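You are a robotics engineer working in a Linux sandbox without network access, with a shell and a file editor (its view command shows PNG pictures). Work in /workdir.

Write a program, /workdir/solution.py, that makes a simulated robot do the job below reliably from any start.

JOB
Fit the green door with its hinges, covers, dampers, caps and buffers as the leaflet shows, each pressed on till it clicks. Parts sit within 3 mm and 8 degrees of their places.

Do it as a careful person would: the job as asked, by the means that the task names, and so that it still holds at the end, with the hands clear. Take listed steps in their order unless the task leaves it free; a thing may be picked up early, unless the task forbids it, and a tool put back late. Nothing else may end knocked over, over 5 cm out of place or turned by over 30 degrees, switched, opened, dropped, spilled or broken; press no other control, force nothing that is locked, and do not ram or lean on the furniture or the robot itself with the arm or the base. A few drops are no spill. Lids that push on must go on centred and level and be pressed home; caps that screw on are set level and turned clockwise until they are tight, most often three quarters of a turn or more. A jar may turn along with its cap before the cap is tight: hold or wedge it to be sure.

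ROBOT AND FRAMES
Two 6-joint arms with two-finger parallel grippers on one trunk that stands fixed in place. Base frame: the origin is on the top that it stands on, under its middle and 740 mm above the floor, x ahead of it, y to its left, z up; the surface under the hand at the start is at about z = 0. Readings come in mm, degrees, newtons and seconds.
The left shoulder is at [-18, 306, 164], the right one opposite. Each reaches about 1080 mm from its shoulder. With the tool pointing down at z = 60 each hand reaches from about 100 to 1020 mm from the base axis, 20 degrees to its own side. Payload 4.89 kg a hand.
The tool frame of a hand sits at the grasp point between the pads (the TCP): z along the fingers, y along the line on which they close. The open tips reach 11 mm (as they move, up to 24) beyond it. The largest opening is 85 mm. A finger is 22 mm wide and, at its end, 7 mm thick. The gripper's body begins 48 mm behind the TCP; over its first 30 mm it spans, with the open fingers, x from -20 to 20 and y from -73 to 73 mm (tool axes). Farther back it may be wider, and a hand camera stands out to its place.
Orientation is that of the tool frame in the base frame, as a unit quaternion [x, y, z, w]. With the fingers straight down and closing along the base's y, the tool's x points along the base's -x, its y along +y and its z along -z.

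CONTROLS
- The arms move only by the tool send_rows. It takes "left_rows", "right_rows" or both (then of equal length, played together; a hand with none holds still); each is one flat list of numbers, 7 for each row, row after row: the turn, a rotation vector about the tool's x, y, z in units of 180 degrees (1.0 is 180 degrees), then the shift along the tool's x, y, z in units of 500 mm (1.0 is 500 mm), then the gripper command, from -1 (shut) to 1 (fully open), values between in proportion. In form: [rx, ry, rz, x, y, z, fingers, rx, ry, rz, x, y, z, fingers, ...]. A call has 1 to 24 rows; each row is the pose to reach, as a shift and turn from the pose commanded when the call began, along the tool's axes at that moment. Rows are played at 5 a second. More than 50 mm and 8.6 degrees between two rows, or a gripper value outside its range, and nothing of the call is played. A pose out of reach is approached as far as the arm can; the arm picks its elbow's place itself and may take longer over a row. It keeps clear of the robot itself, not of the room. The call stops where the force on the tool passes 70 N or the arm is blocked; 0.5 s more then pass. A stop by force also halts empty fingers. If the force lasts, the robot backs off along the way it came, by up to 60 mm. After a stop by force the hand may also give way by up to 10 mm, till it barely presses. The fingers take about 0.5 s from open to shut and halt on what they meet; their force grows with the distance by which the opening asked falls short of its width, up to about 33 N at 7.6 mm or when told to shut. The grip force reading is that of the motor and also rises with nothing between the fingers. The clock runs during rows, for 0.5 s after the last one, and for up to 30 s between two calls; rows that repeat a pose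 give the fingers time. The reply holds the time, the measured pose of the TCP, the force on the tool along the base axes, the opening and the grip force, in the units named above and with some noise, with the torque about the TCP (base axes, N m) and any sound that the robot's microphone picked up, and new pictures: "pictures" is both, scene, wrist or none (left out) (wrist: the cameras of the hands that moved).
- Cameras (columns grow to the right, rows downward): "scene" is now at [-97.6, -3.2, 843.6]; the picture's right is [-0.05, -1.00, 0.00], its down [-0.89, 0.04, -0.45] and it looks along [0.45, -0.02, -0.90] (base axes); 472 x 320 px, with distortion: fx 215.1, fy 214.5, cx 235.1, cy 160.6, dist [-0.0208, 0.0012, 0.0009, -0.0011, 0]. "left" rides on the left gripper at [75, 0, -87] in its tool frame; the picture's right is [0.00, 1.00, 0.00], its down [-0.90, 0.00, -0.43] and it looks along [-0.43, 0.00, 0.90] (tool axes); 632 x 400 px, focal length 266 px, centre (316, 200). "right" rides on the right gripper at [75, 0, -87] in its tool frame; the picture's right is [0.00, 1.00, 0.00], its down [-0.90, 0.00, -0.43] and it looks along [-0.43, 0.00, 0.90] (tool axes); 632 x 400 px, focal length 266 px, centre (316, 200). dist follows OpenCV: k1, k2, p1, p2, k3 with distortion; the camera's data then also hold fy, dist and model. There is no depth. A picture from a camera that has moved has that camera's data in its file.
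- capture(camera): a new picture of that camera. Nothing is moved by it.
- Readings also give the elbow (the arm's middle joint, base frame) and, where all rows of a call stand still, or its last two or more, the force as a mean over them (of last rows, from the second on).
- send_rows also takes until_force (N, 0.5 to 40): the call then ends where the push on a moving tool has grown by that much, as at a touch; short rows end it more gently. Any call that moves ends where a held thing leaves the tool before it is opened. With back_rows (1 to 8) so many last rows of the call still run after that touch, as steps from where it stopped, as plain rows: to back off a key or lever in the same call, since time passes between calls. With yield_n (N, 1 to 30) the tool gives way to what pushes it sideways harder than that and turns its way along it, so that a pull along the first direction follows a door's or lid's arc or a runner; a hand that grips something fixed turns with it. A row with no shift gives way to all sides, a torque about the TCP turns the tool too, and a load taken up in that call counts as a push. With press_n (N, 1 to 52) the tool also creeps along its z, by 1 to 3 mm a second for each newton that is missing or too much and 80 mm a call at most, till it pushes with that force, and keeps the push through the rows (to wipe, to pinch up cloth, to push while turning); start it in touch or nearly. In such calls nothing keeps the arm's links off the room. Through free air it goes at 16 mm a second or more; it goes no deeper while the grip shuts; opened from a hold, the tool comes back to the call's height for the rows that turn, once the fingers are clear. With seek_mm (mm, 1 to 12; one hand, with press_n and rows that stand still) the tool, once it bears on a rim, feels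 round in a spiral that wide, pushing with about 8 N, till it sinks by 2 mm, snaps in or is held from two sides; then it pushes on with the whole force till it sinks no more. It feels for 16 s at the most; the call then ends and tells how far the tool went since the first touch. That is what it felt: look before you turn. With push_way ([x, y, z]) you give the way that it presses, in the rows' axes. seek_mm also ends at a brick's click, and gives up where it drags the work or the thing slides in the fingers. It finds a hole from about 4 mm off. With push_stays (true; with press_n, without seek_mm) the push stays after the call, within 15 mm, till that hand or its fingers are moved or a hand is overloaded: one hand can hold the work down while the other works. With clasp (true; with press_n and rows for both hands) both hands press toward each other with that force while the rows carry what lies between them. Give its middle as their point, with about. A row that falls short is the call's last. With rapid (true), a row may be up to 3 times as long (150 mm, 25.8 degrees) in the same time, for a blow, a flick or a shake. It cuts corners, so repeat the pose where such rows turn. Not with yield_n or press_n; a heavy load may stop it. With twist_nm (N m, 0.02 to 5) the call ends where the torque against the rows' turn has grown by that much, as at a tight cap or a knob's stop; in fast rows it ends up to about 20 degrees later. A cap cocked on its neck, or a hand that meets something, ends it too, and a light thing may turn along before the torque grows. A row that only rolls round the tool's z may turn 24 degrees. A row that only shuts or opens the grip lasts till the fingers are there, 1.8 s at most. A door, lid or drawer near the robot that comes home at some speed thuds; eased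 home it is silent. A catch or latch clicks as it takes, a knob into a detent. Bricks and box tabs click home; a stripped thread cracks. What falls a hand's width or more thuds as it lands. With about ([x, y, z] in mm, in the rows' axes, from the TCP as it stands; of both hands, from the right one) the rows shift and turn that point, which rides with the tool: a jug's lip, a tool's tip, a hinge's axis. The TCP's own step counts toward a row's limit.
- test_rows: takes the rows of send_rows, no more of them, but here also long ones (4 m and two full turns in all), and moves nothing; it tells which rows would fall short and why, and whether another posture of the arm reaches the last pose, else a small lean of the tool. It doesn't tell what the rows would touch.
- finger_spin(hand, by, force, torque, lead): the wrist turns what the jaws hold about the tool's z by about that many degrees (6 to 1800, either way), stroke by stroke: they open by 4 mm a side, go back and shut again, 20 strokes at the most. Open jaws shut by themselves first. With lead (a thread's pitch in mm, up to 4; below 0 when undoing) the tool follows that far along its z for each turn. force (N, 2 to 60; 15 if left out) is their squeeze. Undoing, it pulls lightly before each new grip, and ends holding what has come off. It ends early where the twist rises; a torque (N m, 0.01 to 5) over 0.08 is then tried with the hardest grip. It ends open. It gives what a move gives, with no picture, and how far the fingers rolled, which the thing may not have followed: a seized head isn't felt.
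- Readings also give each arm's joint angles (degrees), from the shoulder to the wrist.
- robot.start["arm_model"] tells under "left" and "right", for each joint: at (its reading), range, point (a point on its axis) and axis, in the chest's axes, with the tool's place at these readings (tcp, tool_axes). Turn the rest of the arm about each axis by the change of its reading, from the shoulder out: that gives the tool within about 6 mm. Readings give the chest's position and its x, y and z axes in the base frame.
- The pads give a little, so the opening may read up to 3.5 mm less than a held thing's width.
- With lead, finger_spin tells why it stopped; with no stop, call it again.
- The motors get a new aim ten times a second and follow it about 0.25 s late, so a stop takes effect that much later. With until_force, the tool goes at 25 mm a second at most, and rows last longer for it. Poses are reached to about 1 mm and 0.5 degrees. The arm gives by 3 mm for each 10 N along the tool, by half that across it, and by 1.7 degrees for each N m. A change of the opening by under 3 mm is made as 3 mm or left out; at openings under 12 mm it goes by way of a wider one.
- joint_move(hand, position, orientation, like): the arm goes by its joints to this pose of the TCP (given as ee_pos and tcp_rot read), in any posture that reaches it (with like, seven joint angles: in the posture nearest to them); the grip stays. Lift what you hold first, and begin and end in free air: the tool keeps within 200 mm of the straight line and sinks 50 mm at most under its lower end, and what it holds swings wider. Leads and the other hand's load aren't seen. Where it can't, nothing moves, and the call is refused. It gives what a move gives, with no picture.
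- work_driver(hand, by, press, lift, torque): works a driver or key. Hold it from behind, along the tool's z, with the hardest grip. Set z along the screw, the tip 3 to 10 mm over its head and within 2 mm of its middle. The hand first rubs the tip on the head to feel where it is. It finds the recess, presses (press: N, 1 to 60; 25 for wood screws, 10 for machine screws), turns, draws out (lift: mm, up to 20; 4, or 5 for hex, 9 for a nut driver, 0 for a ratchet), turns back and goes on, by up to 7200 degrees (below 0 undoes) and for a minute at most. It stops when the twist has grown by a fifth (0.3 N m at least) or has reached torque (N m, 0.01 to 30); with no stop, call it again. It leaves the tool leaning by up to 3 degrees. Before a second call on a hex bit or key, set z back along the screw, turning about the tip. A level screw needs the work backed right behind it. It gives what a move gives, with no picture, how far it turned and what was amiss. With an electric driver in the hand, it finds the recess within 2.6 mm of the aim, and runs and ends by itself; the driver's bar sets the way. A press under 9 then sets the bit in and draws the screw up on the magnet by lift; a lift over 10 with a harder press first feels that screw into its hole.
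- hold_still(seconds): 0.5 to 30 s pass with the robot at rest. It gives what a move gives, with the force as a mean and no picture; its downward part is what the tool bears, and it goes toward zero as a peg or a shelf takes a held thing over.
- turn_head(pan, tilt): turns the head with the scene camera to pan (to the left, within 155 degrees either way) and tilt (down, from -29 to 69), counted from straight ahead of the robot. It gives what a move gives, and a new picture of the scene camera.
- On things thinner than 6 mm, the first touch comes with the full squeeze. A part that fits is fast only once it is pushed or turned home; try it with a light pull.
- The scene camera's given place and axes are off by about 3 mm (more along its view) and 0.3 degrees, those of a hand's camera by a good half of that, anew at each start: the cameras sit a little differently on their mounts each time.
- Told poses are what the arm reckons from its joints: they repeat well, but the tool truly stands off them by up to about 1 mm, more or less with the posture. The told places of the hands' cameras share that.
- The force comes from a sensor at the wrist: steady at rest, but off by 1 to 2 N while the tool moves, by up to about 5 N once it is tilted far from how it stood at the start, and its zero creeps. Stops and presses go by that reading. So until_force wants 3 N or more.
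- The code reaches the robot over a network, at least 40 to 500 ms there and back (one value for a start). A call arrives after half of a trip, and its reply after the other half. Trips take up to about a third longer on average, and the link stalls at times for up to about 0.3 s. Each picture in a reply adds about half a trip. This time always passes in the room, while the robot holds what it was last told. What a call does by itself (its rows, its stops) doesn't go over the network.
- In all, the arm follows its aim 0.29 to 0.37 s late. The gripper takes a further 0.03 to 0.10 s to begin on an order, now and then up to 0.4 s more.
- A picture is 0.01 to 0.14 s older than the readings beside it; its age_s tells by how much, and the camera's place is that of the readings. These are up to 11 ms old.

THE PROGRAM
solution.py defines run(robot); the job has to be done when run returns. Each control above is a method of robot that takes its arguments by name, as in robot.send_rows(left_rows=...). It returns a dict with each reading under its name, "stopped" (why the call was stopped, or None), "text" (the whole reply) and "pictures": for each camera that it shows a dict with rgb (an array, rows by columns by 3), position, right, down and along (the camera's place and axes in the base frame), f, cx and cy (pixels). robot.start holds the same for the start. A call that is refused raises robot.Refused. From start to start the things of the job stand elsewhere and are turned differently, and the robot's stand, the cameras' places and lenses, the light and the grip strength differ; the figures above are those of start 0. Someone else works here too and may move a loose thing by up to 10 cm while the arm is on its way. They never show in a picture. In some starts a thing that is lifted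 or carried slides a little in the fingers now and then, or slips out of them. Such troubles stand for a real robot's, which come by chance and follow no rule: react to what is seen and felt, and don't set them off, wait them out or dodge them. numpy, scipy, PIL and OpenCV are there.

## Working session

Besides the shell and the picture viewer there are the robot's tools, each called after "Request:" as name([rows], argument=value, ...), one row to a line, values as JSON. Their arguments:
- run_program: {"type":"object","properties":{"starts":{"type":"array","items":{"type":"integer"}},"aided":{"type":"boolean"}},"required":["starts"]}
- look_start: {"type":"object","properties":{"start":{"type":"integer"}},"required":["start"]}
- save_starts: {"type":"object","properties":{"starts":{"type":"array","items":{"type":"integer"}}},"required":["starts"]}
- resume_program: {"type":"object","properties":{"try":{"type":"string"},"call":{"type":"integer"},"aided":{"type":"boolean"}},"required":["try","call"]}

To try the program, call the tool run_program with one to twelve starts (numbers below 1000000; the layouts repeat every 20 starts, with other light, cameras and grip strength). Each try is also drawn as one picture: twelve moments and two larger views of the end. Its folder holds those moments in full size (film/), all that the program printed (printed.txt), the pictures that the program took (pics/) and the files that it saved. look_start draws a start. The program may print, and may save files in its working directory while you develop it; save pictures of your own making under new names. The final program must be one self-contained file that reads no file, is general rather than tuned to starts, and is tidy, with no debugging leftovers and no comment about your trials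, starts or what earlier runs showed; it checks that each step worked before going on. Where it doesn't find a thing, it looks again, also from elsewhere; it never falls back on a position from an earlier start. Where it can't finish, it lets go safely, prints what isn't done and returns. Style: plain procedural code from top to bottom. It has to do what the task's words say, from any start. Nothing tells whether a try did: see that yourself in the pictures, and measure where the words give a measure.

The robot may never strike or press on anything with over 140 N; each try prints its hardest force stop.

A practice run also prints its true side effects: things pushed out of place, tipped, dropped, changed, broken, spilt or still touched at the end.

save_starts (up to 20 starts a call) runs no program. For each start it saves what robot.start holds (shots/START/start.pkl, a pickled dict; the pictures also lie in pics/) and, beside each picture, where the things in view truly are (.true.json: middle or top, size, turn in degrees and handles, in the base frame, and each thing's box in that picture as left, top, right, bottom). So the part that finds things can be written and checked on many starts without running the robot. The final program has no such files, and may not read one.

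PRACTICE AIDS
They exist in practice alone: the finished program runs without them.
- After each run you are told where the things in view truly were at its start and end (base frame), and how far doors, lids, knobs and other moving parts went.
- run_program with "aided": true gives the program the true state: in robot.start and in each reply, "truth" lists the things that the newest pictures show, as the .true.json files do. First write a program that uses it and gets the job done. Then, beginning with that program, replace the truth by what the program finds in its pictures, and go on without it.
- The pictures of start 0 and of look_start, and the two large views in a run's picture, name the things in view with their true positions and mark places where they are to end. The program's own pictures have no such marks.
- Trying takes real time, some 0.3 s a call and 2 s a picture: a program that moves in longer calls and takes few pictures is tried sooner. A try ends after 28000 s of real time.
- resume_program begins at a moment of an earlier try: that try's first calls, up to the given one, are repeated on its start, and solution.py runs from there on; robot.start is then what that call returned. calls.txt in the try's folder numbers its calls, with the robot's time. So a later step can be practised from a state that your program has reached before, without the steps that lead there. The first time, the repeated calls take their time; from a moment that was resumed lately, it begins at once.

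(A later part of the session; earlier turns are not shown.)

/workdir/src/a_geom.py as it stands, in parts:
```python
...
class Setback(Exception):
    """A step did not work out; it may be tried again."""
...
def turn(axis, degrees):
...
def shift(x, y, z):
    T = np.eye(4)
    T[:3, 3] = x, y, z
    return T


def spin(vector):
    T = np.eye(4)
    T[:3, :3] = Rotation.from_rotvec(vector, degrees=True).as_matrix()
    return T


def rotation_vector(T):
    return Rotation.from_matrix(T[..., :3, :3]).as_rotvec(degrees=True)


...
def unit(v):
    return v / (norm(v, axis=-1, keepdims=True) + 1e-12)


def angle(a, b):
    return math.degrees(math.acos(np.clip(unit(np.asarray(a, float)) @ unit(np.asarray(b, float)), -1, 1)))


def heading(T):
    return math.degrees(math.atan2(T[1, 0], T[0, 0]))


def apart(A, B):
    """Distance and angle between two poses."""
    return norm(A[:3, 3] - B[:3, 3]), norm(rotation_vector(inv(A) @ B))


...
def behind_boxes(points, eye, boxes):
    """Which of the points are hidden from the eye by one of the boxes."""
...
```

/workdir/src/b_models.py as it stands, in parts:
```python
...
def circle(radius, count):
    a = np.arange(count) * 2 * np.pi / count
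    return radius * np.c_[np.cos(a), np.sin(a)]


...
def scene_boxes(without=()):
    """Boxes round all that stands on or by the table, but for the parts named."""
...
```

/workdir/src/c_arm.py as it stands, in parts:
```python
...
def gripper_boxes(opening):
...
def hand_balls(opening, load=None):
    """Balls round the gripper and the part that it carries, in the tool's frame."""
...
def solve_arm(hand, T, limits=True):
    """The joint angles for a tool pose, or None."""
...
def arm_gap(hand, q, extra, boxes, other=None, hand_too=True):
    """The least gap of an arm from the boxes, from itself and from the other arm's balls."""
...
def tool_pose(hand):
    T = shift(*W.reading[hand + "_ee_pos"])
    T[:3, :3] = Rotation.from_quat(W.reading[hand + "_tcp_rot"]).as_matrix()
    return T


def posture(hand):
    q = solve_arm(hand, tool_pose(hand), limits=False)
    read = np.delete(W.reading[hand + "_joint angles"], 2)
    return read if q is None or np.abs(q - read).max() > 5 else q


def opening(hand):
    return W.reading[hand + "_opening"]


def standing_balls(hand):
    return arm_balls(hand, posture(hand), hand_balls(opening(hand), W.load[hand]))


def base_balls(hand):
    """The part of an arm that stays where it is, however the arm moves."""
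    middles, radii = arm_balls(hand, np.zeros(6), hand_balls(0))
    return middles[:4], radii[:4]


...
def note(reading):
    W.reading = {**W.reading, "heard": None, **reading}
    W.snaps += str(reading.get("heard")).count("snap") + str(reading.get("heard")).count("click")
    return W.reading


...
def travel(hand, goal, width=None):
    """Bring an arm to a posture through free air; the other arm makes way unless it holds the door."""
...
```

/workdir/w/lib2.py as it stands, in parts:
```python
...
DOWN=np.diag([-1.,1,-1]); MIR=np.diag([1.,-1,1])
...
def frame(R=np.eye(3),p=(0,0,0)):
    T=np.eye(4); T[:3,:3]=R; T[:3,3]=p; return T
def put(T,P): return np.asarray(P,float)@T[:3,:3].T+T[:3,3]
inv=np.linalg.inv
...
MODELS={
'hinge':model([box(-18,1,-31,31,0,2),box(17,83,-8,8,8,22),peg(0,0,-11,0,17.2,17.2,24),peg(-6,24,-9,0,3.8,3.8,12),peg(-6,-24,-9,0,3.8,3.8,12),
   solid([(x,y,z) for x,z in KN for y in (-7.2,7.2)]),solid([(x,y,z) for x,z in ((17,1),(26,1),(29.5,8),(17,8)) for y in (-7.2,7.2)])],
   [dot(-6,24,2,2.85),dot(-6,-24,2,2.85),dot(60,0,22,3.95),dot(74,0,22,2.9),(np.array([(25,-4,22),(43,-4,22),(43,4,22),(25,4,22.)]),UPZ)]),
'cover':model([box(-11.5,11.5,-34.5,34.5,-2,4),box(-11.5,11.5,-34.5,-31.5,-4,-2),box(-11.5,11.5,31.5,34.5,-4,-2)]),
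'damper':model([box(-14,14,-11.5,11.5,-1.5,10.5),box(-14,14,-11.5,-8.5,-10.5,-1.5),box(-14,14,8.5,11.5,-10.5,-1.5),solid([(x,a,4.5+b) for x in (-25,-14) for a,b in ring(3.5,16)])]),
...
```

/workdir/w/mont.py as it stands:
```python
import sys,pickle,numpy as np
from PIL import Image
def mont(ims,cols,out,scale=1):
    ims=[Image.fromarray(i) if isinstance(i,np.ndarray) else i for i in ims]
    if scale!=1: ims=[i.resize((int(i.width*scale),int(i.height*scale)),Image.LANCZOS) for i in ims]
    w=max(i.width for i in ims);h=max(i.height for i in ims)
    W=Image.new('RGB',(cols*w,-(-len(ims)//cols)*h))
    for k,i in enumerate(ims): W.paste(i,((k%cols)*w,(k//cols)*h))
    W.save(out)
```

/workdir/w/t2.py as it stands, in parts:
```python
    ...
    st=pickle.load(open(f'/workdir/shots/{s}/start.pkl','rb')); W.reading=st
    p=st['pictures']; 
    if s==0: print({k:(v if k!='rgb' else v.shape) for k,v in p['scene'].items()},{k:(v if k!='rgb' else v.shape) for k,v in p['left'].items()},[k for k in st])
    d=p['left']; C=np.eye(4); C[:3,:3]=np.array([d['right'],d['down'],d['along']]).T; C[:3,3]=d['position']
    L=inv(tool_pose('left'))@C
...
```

```bash
cd /workdir; cat > src/d_see.py <<'E'
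# ---------------------------------------------------------------- pictures

def make_view(camera, picture):
    """A picture with its camera, and the parts of the robot that may stand in its way."""
    told = shift(*picture["position"])
    u, _, v = np.linalg.svd(np.array([picture["right"], picture["down"], picture["along"]]).T)
    told[:3, :3] = u @ v
    focal = np.array([picture["f"], picture.get("fy", picture["f"])])
    centre = np.array([picture["cx"], picture["cy"]]) - 0.5
    rgb = np.ascontiguousarray(picture["rgb"])
    if picture.get("dist") is not None:
        lens = np.array([[focal[0], 0, centre[0]], [0, focal[1], centre[1]], [0, 0, 1]])
        rgb = cv2.undistort(rgb, lens, np.array(picture["dist"], float))
    boxes, balls = [HEAD_POST[:3]], []
    for hand in HANDS:
        boxes.append(tool_pose(hand) @ gripper_boxes(opening(hand))[:11 if hand == camera else None])
        middles, radii = standing_balls(hand)
        balls.append(np.c_[middles, radii][:np.sum(LINK_OF < (3 if hand == camera else 5))])
    return SimpleNamespace(camera=camera, told=told, focal=focal, centre=centre, rgb=rgb,
                           image=cv2.GaussianBlur(rgb.astype(np.float32), (0, 0), 0.6),
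                           boxes=np.concatenate(boxes), balls=np.concatenate(balls),
                           tool=tool_pose(camera) if camera in HANDS else None)


def take_view(camera):
    return make_view(camera, W.robot.capture(camera=camera)["pictures"][camera])


def camera_pose(view):
    return view.told @ W.mount[view.camera]


def project(view, points):
    """Pixels of the points, and the points in the camera's frame."""
    C = camera_pose(view)
    local = (points - C[:3, 3]) @ C[:3, :3]
    return local[..., :2] / np.maximum(local[..., 2:], 1) * view.focal + view.centre, local


def in_sight(view, points, boxes=NO_BOXES, border=4):
    pixels, local = project(view, points)
    size = np.array(view.rgb.shape[1::-1])
    seen = (local[:, Z] > 20) & (pixels > border).all(1) & (pixels < size - border).all(1)
    eye = camera_pose(view)[:3, 3]
    seen[seen] = ~behind_boxes(points[seen], eye, np.concatenate([view.boxes, boxes]))
    rays, middles = points[seen] - eye, view.balls[:, :3] - eye
    length = norm(rays, axis=1)[:, None]
    along = rays @ middles.T / length
    nearest = along.clip(0, length)
    seen[seen] = ((middles ** 2).sum(1) - nearest * (2 * along - nearest) > view.balls[:, 3] ** 2).all(1)
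    return seen


def sample(image, pixels):
    grid = np.asarray(pixels, np.float32).reshape(len(pixels), -1, 2)
    values = cv2.remap(image, grid, None, cv2.INTER_LINEAR, borderMode=cv2.BORDER_REPLICATE)
    return values.reshape(pixels.shape[:-1] + image.shape[2:])


def tints(image):
    """How much redder than green, and how much greener than blue, each pixel is."""
    logs = np.log(image + 8)
    return logs[..., 0] - logs[..., 1], logs[..., 1] - logs[..., 2]


def above(value, limit, width):
    return np.clip((value - limit) / width + 0.5, 0, 1)


def wood(image):
    red, yellow = tints(image)
    return above(red, 0.07, 0.05) * above(yellow, 0.27, 0.1)


def green(image):
    red, yellow = tints(image)
    return above(-red, 0.1, 0.05) * above(yellow, 0.1, 0.08)


def ground_grid(frame, half_x, half_y, cell):
    x, y = np.meshgrid(np.arange(-half_x, half_x + 1, cell), np.arange(-half_y, half_y + 1, cell))
    return put(frame, np.dstack([x, y, 0 * x]))


def from_above(view, grid, image=None):
    """What a view shows at the points of a grid, and which of them it sees."""
    sparse = grid[::4, ::4]
    seen = in_sight(view, sparse.reshape(-1, 3)).reshape(sparse.shape[:2]).astype(np.uint8)
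    seen = cv2.resize(cv2.erode(seen, np.ones((2, 2))), grid.shape[1::-1], interpolation=cv2.INTER_NEAREST)
    return sample(view.image if image is None else image, project(view, grid)[0]), seen


def find_rectangle(views, evidence, height, size, headings, cell=5):
    """Where a rectangle of that size takes in the most evidence, and what share of it is seen filled."""
    area = shift(380, 0, height)
    grid = ground_grid(area, 450, 750, cell)
    total, weights = 0, 0.05
    for view in views:
        image, seen = from_above(view, grid)
        weight = seen * (1.0 if view.camera in HANDS else 0.3)
        total, weights = total + weight * evidence(image), weights + weight
    votes = (total / weights).astype(np.float32)
    best = (-np.inf, None)
    for degrees in headings:
        kernel = np.zeros((size[0] // cell + 25,) * 2, np.float32)
        outline = put(turn(Z, degrees), CUBE * (size[0] / 2, size[1] / 2, 0))[:, :2] / cell + len(kernel) // 2
        cv2.fillConvexPoly(kernel, cv2.convexHull(np.round(outline * 16).astype(np.int32)), 1, shift=4)
        scores = cv2.filter2D(votes, -1, kernel / kernel.sum(), borderType=cv2.BORDER_CONSTANT)
        if scores.max() > best[0]:
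            best = scores.max(), shift(*grid[scores > scores.max() - 0.002].mean(0)) @ turn(Z, degrees)
    return best[1], best[0]


def rough_board(views):
    """The board, which lies across in front of the robot."""
    pose, share = find_rectangle(views, lambda image: 2 * wood(image) + 1.1 * green(image) - 1,
                                 BOARD_TOP, (800, 300), np.arange(-96, -83, 2))
    return shift(0, 0, -BOARD_TOP) @ pose if share > 0.04 else None


def rough_door(views):
    """The door, up to half a turn."""
    pose, share = find_rectangle(views, lambda image: 2 * green(image) - 1,
                                 STRIP_TOP + DOOR_THICKNESS, (360, 190), range(0, 180, 2))
    return pose if share > 0.1 else None


# ---------------------------------------------------------------- fitting shapes to pictures

def edges_seen(model, pose, view, boxes=NO_BOXES):
    """The model's edge points that a view sees, as (index, point in the model, whether on the outline)."""
    eye = put(inv(pose), camera_pose(view)[:3, 3])
    rays = eye - model.at
    front1, front2 = (rays * model.n1).sum(1) > 0, (rays * model.n2).sum(1) > 0
    k = np.flatnonzero(np.where(model.style == SMOOTH, front1 != front2, front1 | front2))
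    out, outline = (model.n1 + model.n2)[k], (front1 != front2)[k]
    seen = np.ones(len(k), bool)
    for s in model.solids if len(model.solids) > 1 else ():
        a, b = (model.at[k] + 0.05 * out) @ s.planes[:, :3].T + s.planes[:, 3], s.planes @ (*eye, 1)
        cut = a / (a - b + 1e-12)
        seen &= np.where(a > b, cut, 0).max(1) >= np.where(a <= b, cut, 1).min(1).clip(None, 1)
    across = np.cross(model.along[k], rays[k])
    across *= np.sign((across * out).sum(1))[:, None]
    points = model.at[k] + model.rounding[k] * (unit(np.where(outline[:, None], across, out)) - out)
    seen[seen] = in_sight(view, put(pose, points[seen] + 0.8 * out[seen]), boxes)
    return k[seen], points[seen], outline[seen]


def edge_lines(model, pose, view, edges):
    """Where the edge points fall in the picture, and the way across the edge there."""
    k, points, _ = edges
    pixels, local = project(view, put(pose, points))
    along = unit(project(view, put(pose, points + 0.1 * model.along[k]))[0] - pixels)
    return pixels, along, along[:, ::-1] * (1, -1), local


def edge_offsets(model, pose, view, edges, reach):
    """How far off each edge is in the picture, how clear it is, and how it moves with its point."""
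    pixels, along, across, local = edge_lines(model, pose, view, edges)
    steps = np.arange(-reach - 1.5, reach + 1.6, 0.5)
    lines = pixels[:, None] + steps[:, None] * across[:, None]
    profile = sum(sample(view.image, lines + side * along[:, None]) for side in (-1, 0, 1)) / 3
    change, level, steps = profile[:, 2:] - profile[:, :-2], profile[:, 1:-1].mean(2), steps[1:-1]
    grey = change.mean(2)
    strength = np.sqrt(grey ** 2 + 3 * ((change - grey[..., None]) ** 2).sum(2))
    strength = np.where(model.style[edges[0], None] == SPOT, np.maximum(grey, 0), strength)
    contrast = strength / (level + 20)
    peaks = (strength[:, 1:-1] >= strength[:, :-2]) & (strength[:, 1:-1] > strength[:, 2:])
    merit = peaks * np.minimum(contrast[:, 1:-1], 0.25) * np.exp(-0.5 * (steps[1:-1] / (0.6 * reach)) ** 2)
    i, j = np.arange(len(pixels)), merit.argmax(1) + 1
    a, b, c = strength[i, j - 1], strength[i, j], strength[i, j + 1]
    offset = steps[j] + 0.5 * np.clip(0.5 * (a - c) / (a - 2 * b + c - 1e-6), -0.5, 0.5)
    clear = np.clip((contrast[i, j] - 0.015) / 0.08, 0, 1) * (merit.max(1) > 0)
    slope = np.c_[across, -(across * local[:, :2]).sum(1) / local[:, Z]] * view.focal[0] / local[:, 2:]
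    return offset, clear, slope, local


def nudge(step):
    """The small move for a step of a fit: a shift, and a turn as the way of a point 20 mm out."""
    return shift(*step[:3]) @ spin(np.degrees(step[3:] / 20))


FINE = (3, 2.5, 2, 1.5, 1.5)
COARSE = (6, 5, 4, 3) + FINE


def fit(kind, pose, views, reaches=COARSE, boxes=NO_BOXES, hold=None, calibrate=False):
    """Move a shape till its edges lie on those of the pictures.

    `hold` is (pose, stiffness): springs that draw the shape's six freedoms, along its own axes, to that pose.
    With `calibrate` the hand cameras are shifted on their mounts too. Gives the pose and a score of 0 to 1.
    """
    model, size = MODELS[kind], 18 if calibrate else 6
    centre = shift(*model.middle)
    for count, reach in enumerate(reaches):
        if count % 3 == 0:
            seen = [(view, edges_seen(model, pose, view, boxes)) for view in views]
            seen = [(view, edges) for view, edges in seen if len(edges[0]) > 8]
        if not seen:
            return pose, 0.0
        slopes, offsets, clears, ranks = [], [], [], []
        for view, edges in seen:
            offset, clear, slope, local = edge_offsets(model, pose, view, edges, reach)
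            own = slope @ camera_pose(view)[:3, :3].T @ pose[:3, :3]
            rows = np.zeros((len(offset), size))
            rows[:, :6] = np.c_[own, np.cross(edges[1] - model.middle, own) / 20]
            if calibrate:
                first = 6 + 6 * HANDS.index(view.camera)
                rows[:, first:first + 6] = -np.c_[slope, np.cross(local, slope) / 20]
            slopes.append(rows)
            offsets.append(offset)
            clears.append(clear)
            ranks.append(np.where(edges[2] | (model.style[edges[0]] >= SPOT), 1, 0.5))
        slope, offset, clear, rank = (np.concatenate(a) for a in (slopes, offsets, clears, ranks))
        springs, slack = np.zeros(size), np.zeros(size)
        if hold is not None:
            away = inv(pose @ centre) @ hold[0] @ centre
            springs[:6], slack[:6] = hold[1], np.r_[away[:3, 3], 20 * np.radians(rotation_vector(away))]
        for first, hand in zip(range(6, size, 6), HANDS):
            springs[first:first + 6] = 0.3, 0.3, 0.3, 150, 150, 150
            slack[first:first + 6] = -np.r_[W.mount[hand][:3, 3], 20 * np.radians(rotation_vector(W.mount[hand]))]
        step = np.zeros(size)
        for _ in range(4):
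            weight = clear * rank / (1 + ((offset - slope @ step) / (0.25 * reach)) ** 2)
            step = np.linalg.solve((slope.T * weight) @ slope + np.diag(springs + 0.3),
                                   slope.T @ (weight * offset) + springs * slack)
        pose = pose @ centre @ nudge(step[:6]) @ inv(centre)
        for first, hand in zip(range(6, size, 6), HANDS):
            W.mount[hand] = W.mount[hand] @ nudge(step[first:first + 6])
    match = clear * np.exp(-0.5 * ((offset - slope @ step) / 0.7) ** 2)
    return pose, float((rank * match).sum() / (rank.sum() + 10))
E
cat > src/e_look.py <<'E'
# ---------------------------------------------------------------- looking round

def view_pose(hand, target, distance, yaw, pitch=0.0, roll=0.0):
    """The tool pose that shows the target, from that far, in the free upper part of the picture."""
    spot = put(W.camera[hand], distance * unit(np.array([0, -0.28, 1])))
    return shift(*target) @ turn(Z, yaw) @ turn(Y, pitch) @ turn(X, roll) @ DOWN @ shift(*-spot)


def look_at(hand, target, distance, earlier=(), spread=30, leans=((0, 0), (-22, 0), (15, 0), (0, 22), (0, -22))):
    """Take a picture of a place, from a side about `spread` degrees off those of the earlier views."""
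    start, extra, boxes = posture(hand), hand_balls(opening(hand), W.load[hand]), scene_boxes()
    other = standing_balls(OTHER[hand]) if W.holder == OTHER[hand] else base_balls(OTHER[hand])
    sides = [camera_pose(view)[:3, 3] - target for view in earlier]
    choices = []
    for yaw, lean, farther in itertools.product(range(0, 360, 20), leans, (1, 1.3)):
        pose = view_pose(hand, target, distance * farther, yaw, *lean)
        q = solve_arm(hand, pose)
        if q is not None:
            eye = put(pose, W.camera[hand][:3, 3])
            likeness = sum(max(0, spread - angle(side, eye - target)) for side in sides)
            cost = np.abs((q - start) * (1.5, 1, 1, 1, 1, 0.6)).max() + 8 * likeness + 300 * (farther - 1)
            choices.append((cost + 0.7 * norm(lean), q, eye))
    for _, q, eye in sorted(choices, key=lambda choice: choice[0]):
        hidden = behind_boxes(np.array([target + 14 * UP]), eye, boxes[norm(boxes[:, :3, :3], axis=(1, 2)) > 60])[0]
        if not hidden and arm_gap(hand, q, extra, boxes, other) > 14:
            travel(hand, q)
            return take_view(hand)
    raise Setback(f"the {hand} hand can't get a view of {np.round(target)}")


def near_hand(point):
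    return "left" if point[Y] > 0 else "right"
E
cat > src/z_run.py <<'E'
def begin(robot):
    W.robot, W.reading, W.snaps, W.random = robot, {}, 0, np.random.default_rng(0)
    note(robot.start)
    W.grip = {hand: min(opening(hand), FULL_OPEN) for hand in HANDS}
    W.load, W.holder = dict.fromkeys(HANDS), None
    W.board, W.door, W.parts = None, None, []
    W.mount = {camera: np.eye(4) for camera in (*HANDS, "scene")}
    views = [make_view(camera, picture) for camera, picture in robot.start["pictures"].items()]
    W.camera = {view.camera: inv(view.tool) @ view.told for view in views if view.camera in HANDS}
    return views
E
cat > w/dev.py <<'E'
import sys,pickle,json,time,glob,os
sys.path.insert(0,'/workdir/w')
SRC=sorted(glob.glob('/workdir/src/[a-z]_*.py'))
for f in SRC: exec(compile(open(f).read(),f,'exec'))
from mont import mont
np.set_printoptions(precision=2,suppress=True,linewidth=170)
def truth(s):
    out={}
    for f in glob.glob(f'/workdir/shots/{s%20}/pics/*.true.json'):
        for o in json.load(open(f))['things']: out[(o['name'],tuple(o['centre']))]=o
    return list(out.values())
def load_start(s):
    return begin(SimpleNamespace(start=pickle.load(open(f'/workdir/shots/{s}/start.pkl','rb'))))
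E
cat > w/t3.py <<'E'
exec(open('/workdir/w/dev.py').read())
for s in range(20):
    v=load_start(s); t0=time.time(); b=rough_board(v); d=rough_door(v)
    T={o['name']:o for o in truth(s)}
    tb=T.get('hinge parts board',{}).get('centre'); td=T['green cupboard door']
    print(s,None if b is None else (b[:2,3],round(heading(b))),tb,'|',None if d is None else (d[:2,3]-td['centre'][:2],round((heading(d)-td['yaw']+90)%180-90)),round(time.time()-t0,2))
E
python3 w/t3.py
```

```text
0 (array([365., -15.]), -90) [365.0, -10.0, 13.0] | (array([-4.,  0.]), -1) 0.38
1 (array([310. ,  37.5]), -90) [315.0, 40.0, 13.0] | (array([-3.5,  2. ]), 1) 0.39
2 (array([365. ,  92.5]), -90) [365.0, 90.0, 13.0] | (array([1. , 0.5]), 0) 0.36
3 (array([365.,  90.]), -90) [365.0, 90.0, 13.0] | (array([0., 0.]), 0) 0.4
4 (array([362.5,  90. ]), -90) [365.0, 90.0, 13.0] | (array([-4.,  3.]), 0) 0.38
5 (array([365.,  90.]), -90) None | (array([-3. , -3.5]), -1) 0.37
6 (array([355., 105.]), -90) None | (array([-6., -2.]), 0) 0.41
7 (array([363.33, -13.33]), -90) [365.0, -10.0, 13.0] | (array([-5.,  1.]), -2) 0.75
8 (array([310. ,  87.5]), -90) [315.0, 90.0, 13.0] | (array([-5., -5.]), 0) 0.49
9 (array([362.5,  40. ]), -90) None | (array([-1. , -7.5]), 0) 0.37
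10 (array([315., -10.]), -90) [315.0, -10.0, 13.0] | (array([-5.5,  6. ]), -3) 0.44
11 (array([310. ,   2.5]), -90) [313.0, 2.0, 13.0] | (array([-4.5, -6. ]), 0) 0.37
12 (array([365. ,  37.5]), -90) [365.0, 40.0, 13.0] | (array([ 1., -3.]), -1) 0.37
13 (array([360. ,  42.5]), -90) [365.0, 40.0, 13.0] | (array([-2., -1.]), 1) 0.38
14 (array([362.5,  87.5]), -90) [364.0, 92.0, 13.0] | (array([-2., -4.]), -1) 0.37
15 (array([360. ,  87.5]), -90) [365.0, 90.0, 13.0] | (array([-5. ,  2.5]), 0) 0.36
16 (array([365.,  95.]), -90) [365.0, 90.0, 13.0] | (array([-1., -3.]), -1) 0.35
17 (array([365. ,  -7.5]), -90) [365.0, -10.0, 13.0] | (array([-3.,  0.]), -1) 0.35
18 (array([362.5,  85. ]), -90) [365.0, 90.0, 13.0] | (array([-6. , -3.5]), 3) 0.37
19 (array([350. , 102.5]), -92) [347.0, 105.0, 13.0] | (array([-2.,  0.]), -1) 0.37
```

```bash
cd /workdir; df -h . | tail -1; cat >> src/e_look.py <<'E'


def survey(spots):
    """Look down at these places, given in the board's axes, each with the hand on its side."""
    views = []
    for x, y in spots:
        target = put(W.board, (x, y, BOARD_TOP))
        try:
            views.append(look_at("left" if x < 0 else "right", target, 320, leans=((0, 0), (-15, 0), (15, 0))))
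        except Setback as trouble:
            print(trouble)
    return views


SURVEY = [(side * x, y) for side in (-1, 1)
          for x, y in ((20, 0), (210, 100), (400, 100), (400, -110), (210, -110), (300, 0))]
E
cat > w/hooks.py <<'E'


# ---------------------------------------------------------------- dev hooks
import pickle, time, traceback
DEV = SimpleNamespace(views=[], tag="", log=[], t0=time.time())
_take_view = take_view
def take_view(camera):
    reply = W.robot.capture(camera=camera)
    view = make_view(camera, reply["pictures"][camera])
    d = {k: v for k, v in vars(view).items() if k not in ("image", "rgb")}
    d.update(png=cv2.imencode(".png", view.rgb)[1], tag=DEV.tag, truth=reply.get("truth"), time=W.reading["time_s"],
             opening=opening(camera) if camera in HANDS else None)
    view.number = len(DEV.views)
    DEV.views.append(d)
    return view
def dev_save():
    state = {k: v for k, v in vars(W).items() if k not in ("robot", "reading", "views")}
    try:
        pickle.dump({"views": DEV.views, "log": DEV.log, "state": state}, open("dev.pkl", "wb"))
    except Exception:
        pickle.dump({"views": DEV.views, "log": DEV.log, "state": {k: state[k] for k in ("mount", "camera", "board", "door")}}, open("dev.pkl", "wb"))
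    print("dev: sim", W.reading["time_s"], "real", round(time.time() - DEV.t0), "cpu", round(time.process_time()), "views", len(DEV.views))
_run = globals().get("run")
def run(robot):
    np.set_printoptions(precision=2, suppress=True, linewidth=170)
    try:
        (globals().get("experiment") or _run)(robot)
    except Exception:
        print(traceback.format_exc())
    dev_save()
E
cat > build.sh <<'E'
#!/bin/bash
# build.sh            -> clean solution.py ; build.sh dev [experiment.py] -> with hooks
cd /workdir
python3 - "$@" <<'P'
import glob,sys
parts=[open(f).read().strip('\n') for f in sorted(glob.glob('src/[a-z]_*.py'))]
if len(sys.argv)>1:
    parts+= [open(f).read().strip('\n') for f in ['w/hooks.py']+sys.argv[2:]]
open('solution.py','w').write('\n\n\n'.join(parts)+'\n')
P
python3 -c "import ast;ast.parse(open('solution.py').read())" && wc -l solution.py
E
chmod +x build.sh; cat > w/x1.py <<'E'
def experiment(robot):
    views = begin(robot)
    W.board = rough_board(views); W.door = rough_door(views)
    DEV.tag = "survey"
    views = survey(SURVEY)
    print("survey done", W.reading["time_s"], len(views))
    DEV.tag = "cal"
    for hand in HANDS[::-1]:
        earlier = []
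        side = 1 if (put(W.door, (115, 0, 0))[Y] > W.door[Y, 3]) == (hand == "left") else -1
        fits = [fit("door", W.door @ turn(Z, a), views, (12, 9) + COARSE) for a in (0, 180)]
        print("door", [round(f[1], 2) for f in fits])
        W.door = max(fits, key=lambda f: f[1])[0]
        cup = min((W.door @ c for c in CUPS), key=lambda c: abs(c[Y, 3] - (300 if hand == "left" else -300)))
        for distance in (230, 140, 140, 140):
            earlier.append(look_at(hand, cup[:3, 3], distance, earlier))
E
./build.sh dev w/x1.py; cat > w/fake.py <<'E'
exec(open('/workdir/w/dev.py').read())
class Fake:
    """kinematic stand-in: rows are reached exactly; pictures are the start's."""
    def __init__(s,n):
        s.start=pickle.load(open(f'/workdir/shots/{n}/start.pkl','rb')); s.r={k:v for k,v in s.start.items() if k!='pictures'}; s.rows=0; s.calls=0
    def send_rows(s,**kw):
        s.calls+=1
        for h in HANDS:
            if h+'_rows' in kw:
                R=np.array(kw[h+'_rows']).reshape(-1,7); T0=tool_pose(h); last=np.eye(4); s.rows+=len(R)
                for r in R:
                    M=shift(*r[3:6]*500)@spin(r[:3]*180); d,a=apart(last,M); assert d<50 and a<8.6,(d,a); last=M
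                T=T0@M; s.r[h+'_ee_pos']=list(T[:3,3]); s.r[h+'_tcp_rot']=list(Rotation.from_matrix(T[:3,:3]).as_quat())
                s.r[h+'_joint angles']=list(np.insert(solve_arm(h,T,False),2,0)); s.r[h+'_opening']=(R[-1,6]+1)*42.5
                s.r['time_s']+=len(R)*.2+.8
        return dict(s.r)
    def capture(s,camera):
        p=dict(s.start['pictures'][camera]); C=tool_pose(camera)@W.camera[camera]
        p.update(position=C[:3,3],right=C[:3,0],down=C[:3,1],along=C[:3,2]); return {'pictures':{camera:p}}
if __name__=='__main__':
  for n in range(20):
    f=Fake(n); v=begin(f); W.board=rough_board(v); W.door=rough_door(v); t=time.time()
    vs=survey(SURVEY); print(n,len(vs),f.calls,f.rows,round(f.r['time_s']),round(time.time()-t,1),[int(heading(x.tool@DOWN)) for x in vs])
E
python3 w/fake.py
```

```text
/dev/vda        252G  1.6G   80G   2% /
923 solution.py
the left hand can't get a view of [365.   5.   9.]
the right hand can't get a view of [365. -35.   9.]
0 10 10 63 21 0.2 [-19, -40, -40, -19, -40, -100, -120, -140, -80, -59]
the left hand can't get a view of [310.  58.   9.]
the right hand can't get a view of [310.  18.   9.]
1 10 10 67 21 0.3 [-40, -60, -19, 19, 39, -60, -40, -19, -59, -59]
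the left hand can't get a view of [365. 112.   9.]
the right hand can't get a view of [365.  72.   9.]
the right hand can't get a view of [ 255. -118.    9.]
2 9 9 65 20 0.2 [79, 100, 140, 99, 140, -60, -59, -19, -40]
the left hand can't get a view of [365. 110.   9.]
the right hand can't get a view of [365.  70.   9.]
3 10 10 77 23 0.3 [60, 100, 140, 99, 80, -59, -59, -19, -40, -60]
the left hand can't get a view of [362. 110.   9.]
4 11 11 61 21 0.2 [-20, -40, -20, 0, -19, -60, -59, -59, -40, -60, -80]
the left hand can't get a view of [365. 110.   9.]
the right hand can't get a view of [365.  70.   9.]
5 10 10 61 20 0.2 [-40, -40, -20, 0, -19, 80, 80, 40, 100, 119]
the left hand can't get a view of [355. 125.   9.]
the right hand can't get a view of [355.  85.   9.]
6 10 10 58 20 0.2 [-40, -40, -20, 0, -19, -59, -59, -20, -40, -60]
the left hand can't get a view of [363.   7.   9.]
the right hand can't get a view of [363. -33.   9.]
7 10 10 54 19 0.2 [-19, -40, -40, -19, -40, 80, 59, 39, 20, 40]
the left hand can't get a view of [310. 108.   9.]
the right hand can't get a view of [310.  68.   9.]
8 10 10 73 23 0.2 [80, 99, 140, 99, 80, 100, 100, 39, 100, 119]
the left hand can't get a view of [362.  60.   9.]
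the right hand can't get a view of [362.  20.   9.]
the right hand can't get a view of [ 252. -170.    9.]
9 9 9 56 18 0.2 [-40, -59, -40, -20, -40, 100, 80, 20, 40]
the left hand can't get a view of [315.  10.   9.]
the right hand can't get a view of [315. -30.   9.]
10 10 10 67 21 0.2 [-19, -59, -19, -79, -120, 79, 80, 60, 40, 60]
the left hand can't get a view of [310.  22.   9.]
the right hand can't get a view of [310. -18.   9.]
11 10 10 57 19 0.2 [-19, -59, -19, 19, 20, 80, 80, 60, 39, 59]
the left hand can't get a view of [365.  58.   9.]
the right hand can't get a view of [365.  18.   9.]
12 10 10 83 25 0.2 [60, 100, 160, 80, 60, 100, 80, 19, 99, 119]
the left hand can't get a view of [360.  62.   9.]
the right hand can't get a view of [360.  22.   9.]
13 10 10 84 25 0.3 [59, 100, 160, 80, 60, 99, 80, 19, 100, 119]
the left hand can't get a view of [362. 108.   9.]
the right hand can't get a view of [362.  68.   9.]
14 10 11 74 24 0.3 [-40, -59, -20, 0, -19, -59, -60, -19, -40, -59]
the left hand can't get a view of [360. 108.   9.]
the right hand can't get a view of [360.  68.   9.]
15 10 10 64 21 0.2 [79, 99, 140, 100, 80, -60, -59, -19, -40, -59]
the left hand can't get a view of [365. 115.   9.]
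16 11 11 54 20 0.2 [-19, -40, -19, 0, -19, -40, -40, -59, -40, -60, -80]
the left hand can't get a view of [365.  12.   9.]
the right hand can't get a view of [365. -28.   9.]
17 10 10 65 21 0.2 [59, 100, 140, 79, 59, 79, 60, 40, 20, 40]
the left hand can't get a view of [362. 105.   9.]
the right hand can't get a view of [362.  65.   9.]
18 10 10 62 20 0.2 [60, 100, 140, 99, 80, -59, -59, -20, -40, -59]
the left hand can't get a view of [351. 122.   9.]
the right hand can't get a view of [349.  83.   9.]
19 10 11 92 27 0.3 [59, 100, 140, 100, 140, -60, -59, -19, -40, -60]
```

```bash
cd /workdir; sed -i 's/target = put(W.board, (x, y, BOARD_TOP))/target = put(W.board, (x, y, JIG_TOP))/' src/e_look.py; python3 w/fake.py | grep -c "can't"; ./build.sh dev w/x1.py
```

```text
0
923 solution.py
```

Request:
run_program(starts=[0,1,2,3])

```text
start 0: the program ran to its end; ended at 52 s after 40 calls; force stops 0; side effects: none; picture: runs/008_start0/film.png
truly, at the start (base frame, mm): green cupboard door middle [329.0, -35.0, 25.0], turned 91.0 degrees; cup hinge middle [187.0, 265.0, 17.0], turned 67.0 degrees; cup hinge middle [489.0, -292.0, 26.0], turned 91.0 degrees; cup cover middle [273.0, 358.0, 13.0], turned -137.0 degrees; cup cover middle [315.0, -402.0, 12.0], turned 145.0 degrees; hinge damper middle [375.0, 283.0, 20.0], turned -178.0 degrees; hinge damper middle [188.0, -291.0, 12.0], turned -28.0 degrees; arm cap middle [475.0, 324.0, 15.0], turned -91.0 degrees; arm cap middle [228.0, -370.0, 15.0], turned 169.0 degrees; door buffer middle [478.0, -394.0, 16.0], turned 90.0 degrees; leaflet middle [625.0, -10.0, 133.0], turned -90.0 degrees; hinge parts board middle [365.0, -10.0, 13.0], turned -90.0 degrees; new rubber mount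 middle [293.0, -695.0, 28.0], turned -90.0 degrees; new rubber mount middle [248.0, -695.0, 28.0], turned -90.0 degrees; new rubber mount middle [203.0, -695.0, 28.0], turned -90.0 degrees; cracked rubber mount middle [293.0, -655.0, 28.0], turned -90.0 degrees
truly, at the end (base frame, mm): green cupboard door middle [329.0, -35.0, 25.0], turned 91.0 degrees; cup hinge middle [187.0, 265.0, 17.0], turned 67.0 degrees; cup hinge middle [489.0, -292.0, 26.0], turned 91.0 degrees; cup cover middle [273.0, 358.0, 13.0], turned -137.0 degrees; hinge damper middle [375.0, 283.0, 20.0], turned -178.0 degrees; arm cap middle [475.0, 324.0, 15.0], turned -91.0 degrees; door buffer middle [478.0, -394.0, 16.0], turned 90.0 degrees; hinge parts board middle [365.0, -10.0, 13.0], turned -90.0 degrees; leaflet middle [625.0, -10.0, 133.0], turned -90.0 degrees
survey done 27.6 12
door [0.46, 0.34]
door [0.46, 0.34]
dev: sim 51.5 real 84 cpu 2 views 20

start 1: the program ran to its end; ended at 63 s after 40 calls; force stops 0; side effects: none; picture: runs/008_start1/film.png
truly, at the start (base frame, mm): green cupboard door middle [256.0, 58.0, 25.0], turned -53.0 degrees; cup hinge middle [428.0, 342.0, 26.0], turned 25.0 degrees; cup hinge middle [421.0, -220.0, 26.0], turned 87.0 degrees; cup cover middle [262.0, 431.0, 12.0], turned 46.0 degrees; cup cover middle [161.0, -274.0, 11.0], turned 60.0 degrees; hinge damper middle [443.0, 438.0, 20.0], turned 134.0 degrees; hinge damper middle [198.0, -180.0, 20.0], turned 13.0 degrees; arm cap middle [184.0, 409.0, 15.0], turned 130.0 degrees; arm cap middle [245.0, -335.0, 15.0], turned 46.0 degrees; leaflet middle [575.0, 40.0, 133.0], turned -90.0 degrees; hinge parts board middle [315.0, 40.0, 13.0], turned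 -90.0 degrees; cracked rubber mount middle [243.0, -605.0, 28.0], turned -90.0 degrees; new rubber mount middle [243.0, -645.0, 28.0], turned -90.0 degrees; pad plate middle [345.0, -675.0, 5.0], turned -90.0 degrees; leaflet middle [509.0, -800.0, 133.0], turned -90.0 degrees; spares block middle [175.0, -625.0, 8.0], turned -90.0 degrees
truly, at the end (base frame, mm): green cupboard door middle [256.0, 58.0, 25.0], turned -53.0 degrees; cup hinge middle [428.0, 342.0, 26.0], turned 25.0 degrees; cup hinge middle [421.0, -220.0, 26.0], turned 87.0 degrees; cup cover middle [262.0, 431.0, 12.0], turned 46.0 degrees; cup cover middle [161.0, -274.0, 11.0], turned 60.0 degrees; hinge damper middle [198.0, -180.0, 20.0], turned 13.0 degrees; arm cap middle [184.0, 409.0, 15.0], turned 130.0 degrees; arm cap middle [245.0, -335.0, 15.0], turned 46.0 degrees; door buffer middle [238.0, 350.0, 16.0], turned 67.0 degrees; hinge parts board middle [315.0, 40.0, 13.0], turned -90.0 degrees; leaflet middle [575.0, 40.0, 133.0], turned -90.0 degrees
survey done 35.0 12
door [0.5, 0.61]
door [0.61, 0.5]
dev: sim 61.9 real 94 cpu 2 views 20

start 2: the program ran to its end; ended at 52 s after 40 calls; force stops 0; side effects: none; picture: runs/008_start2/film.png
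truly, at the start (base frame, mm): green cupboard door middle [314.0, 52.0, 25.0], turned 94.0 degrees; cup hinge middle [193.0, 417.0, 16.0], turned 145.0 degrees; cup hinge middle [279.0, -210.0, 22.0], turned 101.0 degrees; cup cover middle [331.0, 477.0, 12.0], turned -63.0 degrees; cup cover middle [348.0, -303.0, 12.0], turned -59.0 degrees; hinge damper middle [484.0, 473.0, 20.0], turned -117.0 degrees; hinge damper middle [504.0, -246.0, 20.0], turned 125.0 degrees; arm cap middle [266.0, 293.0, 15.0], turned -90.0 degrees; arm cap middle [473.0, -316.0, 13.0], turned -24.0 degrees; door buffer middle [382.0, 432.0, 16.0], turned -165.0 degrees; door buffer middle [504.0, -79.0, 16.0], turned 114.0 degrees; leaflet middle [559.0, -750.0, 133.0], turned -90.0 degrees; pad plate middle [395.0, -625.0, 5.0], turned -90.0 degrees; hinge parts board middle [365.0, 90.0, 13.0], turned -90.0 degrees; leaflet middle [625.0, 90.0, 133.0], turned -90.0 degrees; spares block middle [225.0, -575.0, 8.0], turned -90.0 degrees
truly, at the end (base frame, mm): green cupboard door middle [314.0, 52.0, 25.0], turned 94.0 degrees; cup hinge middle [279.0, -210.0, 22.0], turned 101.0 degrees; cup cover middle [331.0, 477.0, 12.0], turned -63.0 degrees; cup cover middle [348.0, -303.0, 12.0], turned -59.0 degrees; hinge damper middle [484.0, 473.0, 20.0], turned -117.0 degrees; hinge damper middle [504.0, -246.0, 20.0], turned 125.0 degrees; arm cap middle [473.0, -316.0, 13.0], turned -24.0 degrees; door buffer middle [382.0, 432.0, 16.0], turned -165.0 degrees; door buffer middle [504.0, -79.0, 16.0], turned 114.0 degrees; hinge parts board middle [365.0, 90.0, 13.0], turned -90.0 degrees; leaflet middle [625.0, 90.0, 133.0], turned -90.0 degrees
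survey done 28.9 12
door [0.55, 0.41]
door [0.55, 0.41]
dev: sim 51.4 real 86 cpu 2 views 20

start 3: the program ran to its end; ended at 49 s after 40 calls; force stops 0; side effects: none; picture: runs/008_start3/film.png
truly, at the start (base frame, mm): green cupboard door middle [330.0, 90.0, 25.0], turned -90.0 degrees; cup hinge middle [530.0, 430.0, 19.0], turned -87.0 degrees; cup hinge middle [350.0, -301.0, 15.0], turned 18.0 degrees; cup cover middle [273.0, 478.0, 13.0], turned 26.0 degrees; cup cover middle [212.0, -149.0, 11.0], turned 55.0 degrees; hinge damper middle [317.0, 354.0, 20.0], turned 89.0 degrees; hinge damper middle [301.0, -179.0, 20.0], turned -134.0 degrees; arm cap middle [341.0, 443.0, 15.0], turned 113.0 degrees; arm cap middle [261.0, -249.0, 15.0], turned -7.0 degrees; door buffer middle [418.0, -170.0, 19.0], turned 136.0 degrees; leaflet middle [625.0, 90.0, 133.0], turned -90.0 degrees; leaflet middle [559.0, -750.0, 133.0], turned -90.0 degrees; hinge parts board middle [365.0, 90.0, 13.0], turned -90.0 degrees; pad plate middle [395.0, -625.0, 5.0], turned -90.0 degrees; spares block middle [225.0, -575.0, 8.0], turned -90.0 degrees; new rubber mount middle [203.0, -595.0, 28.0], turned -90.0 degrees
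truly, at the end (base frame, mm): green cupboard door middle [330.0, 90.0, 25.0], turned -90.0 degrees; cup hinge middle [530.0, 430.0, 19.0], turned -87.0 degrees; cup hinge middle [350.0, -301.0, 15.0], turned 18.0 degrees; cup cover middle [273.0, 478.0, 13.0], turned 26.0 degrees; cup cover middle [212.0, -149.0, 11.0], turned 55.0 degrees; hinge damper middle [317.0, 354.0, 20.0], turned 89.0 degrees; hinge damper middle [301.0, -179.0, 20.0], turned -134.0 degrees; arm cap middle [341.0, 443.0, 15.0], turned 113.0 degrees; arm cap middle [261.0, -249.0, 15.0], turned -7.0 degrees; door buffer middle [418.0, -170.0, 19.0], turned 136.0 degrees; hinge parts board middle [365.0, 90.0, 13.0], turned -90.0 degrees; leaflet middle [625.0, 90.0, 133.0], turned -90.0 degrees
survey done 26.9 12
door [0.41, 0.52]
door [0.52, 0.41]
dev: sim 49.2 real 82 cpu 2 views 20
```

```bash
ls /workdir/runs
```

```text
002_start1
003_start3
004_start3
005_start5
006_start5
007_start5
008_start0
008_start1
008_start2
008_start3
```

```bash
cd /workdir; cat >> w/dev.py <<'E'
def load_run(name):
    d=pickle.load(open(f'/workdir/runs/{name}/dev.pkl','rb'))
    s=int(name.split('start')[1])
    if not hasattr(W,'camera'): load_start(s%20)
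    for k,v in d['state'].items(): setattr(W,k,v)
    views=[]
    for i,x in enumerate(d['views']):
        v=SimpleNamespace(**x); v.rgb=cv2.imdecode(x['png'],1); v.image=cv2.GaussianBlur(v.rgb.astype(np.float32),(0,0),0.6); v.number=i; views.append(v)
    return views,d['log']
def draw(kind,T,view,size=260,r=None,boxes=NO_BOXES,gamma=0.7,dots=True):
    m=MODELS[kind]; e=edges_seen(m,T,view,boxes)
    uv=project(view,put(T,m.points))[0]
    c=(uv.min(0)+uv.max(0))/2; r=r or (uv.max(0)-uv.min(0)).max()/2+10; sc=size/(2*r)
    A=np.array([[sc,0,size/2-c[0]*sc],[0,sc,size/2-c[1]*sc]])
    im=cv2.warpAffine(view.rgb,A,(size,size),flags=cv2.INTER_CUBIC)
    im=(255*(im/255.)**gamma).astype(np.uint8)
    if dots and len(e[0]):
        for p in project(view,put(T,e[1]))[0]@A[:,:2].T+A[:,2]: cv2.circle(im,(int(round(p[0])),int(round(p[1]))),1,(255,0,255),-1)
    return im
E
cat > w/t4.py <<'E'
exec(open('/workdir/w/dev.py').read())
vs,_=load_run('008_start0')
mont([v.rgb for v in vs[:12]],4,'/workdir/w/a.png',0.75)
E
python3 w/t4.py
```

```text
(no output)
```

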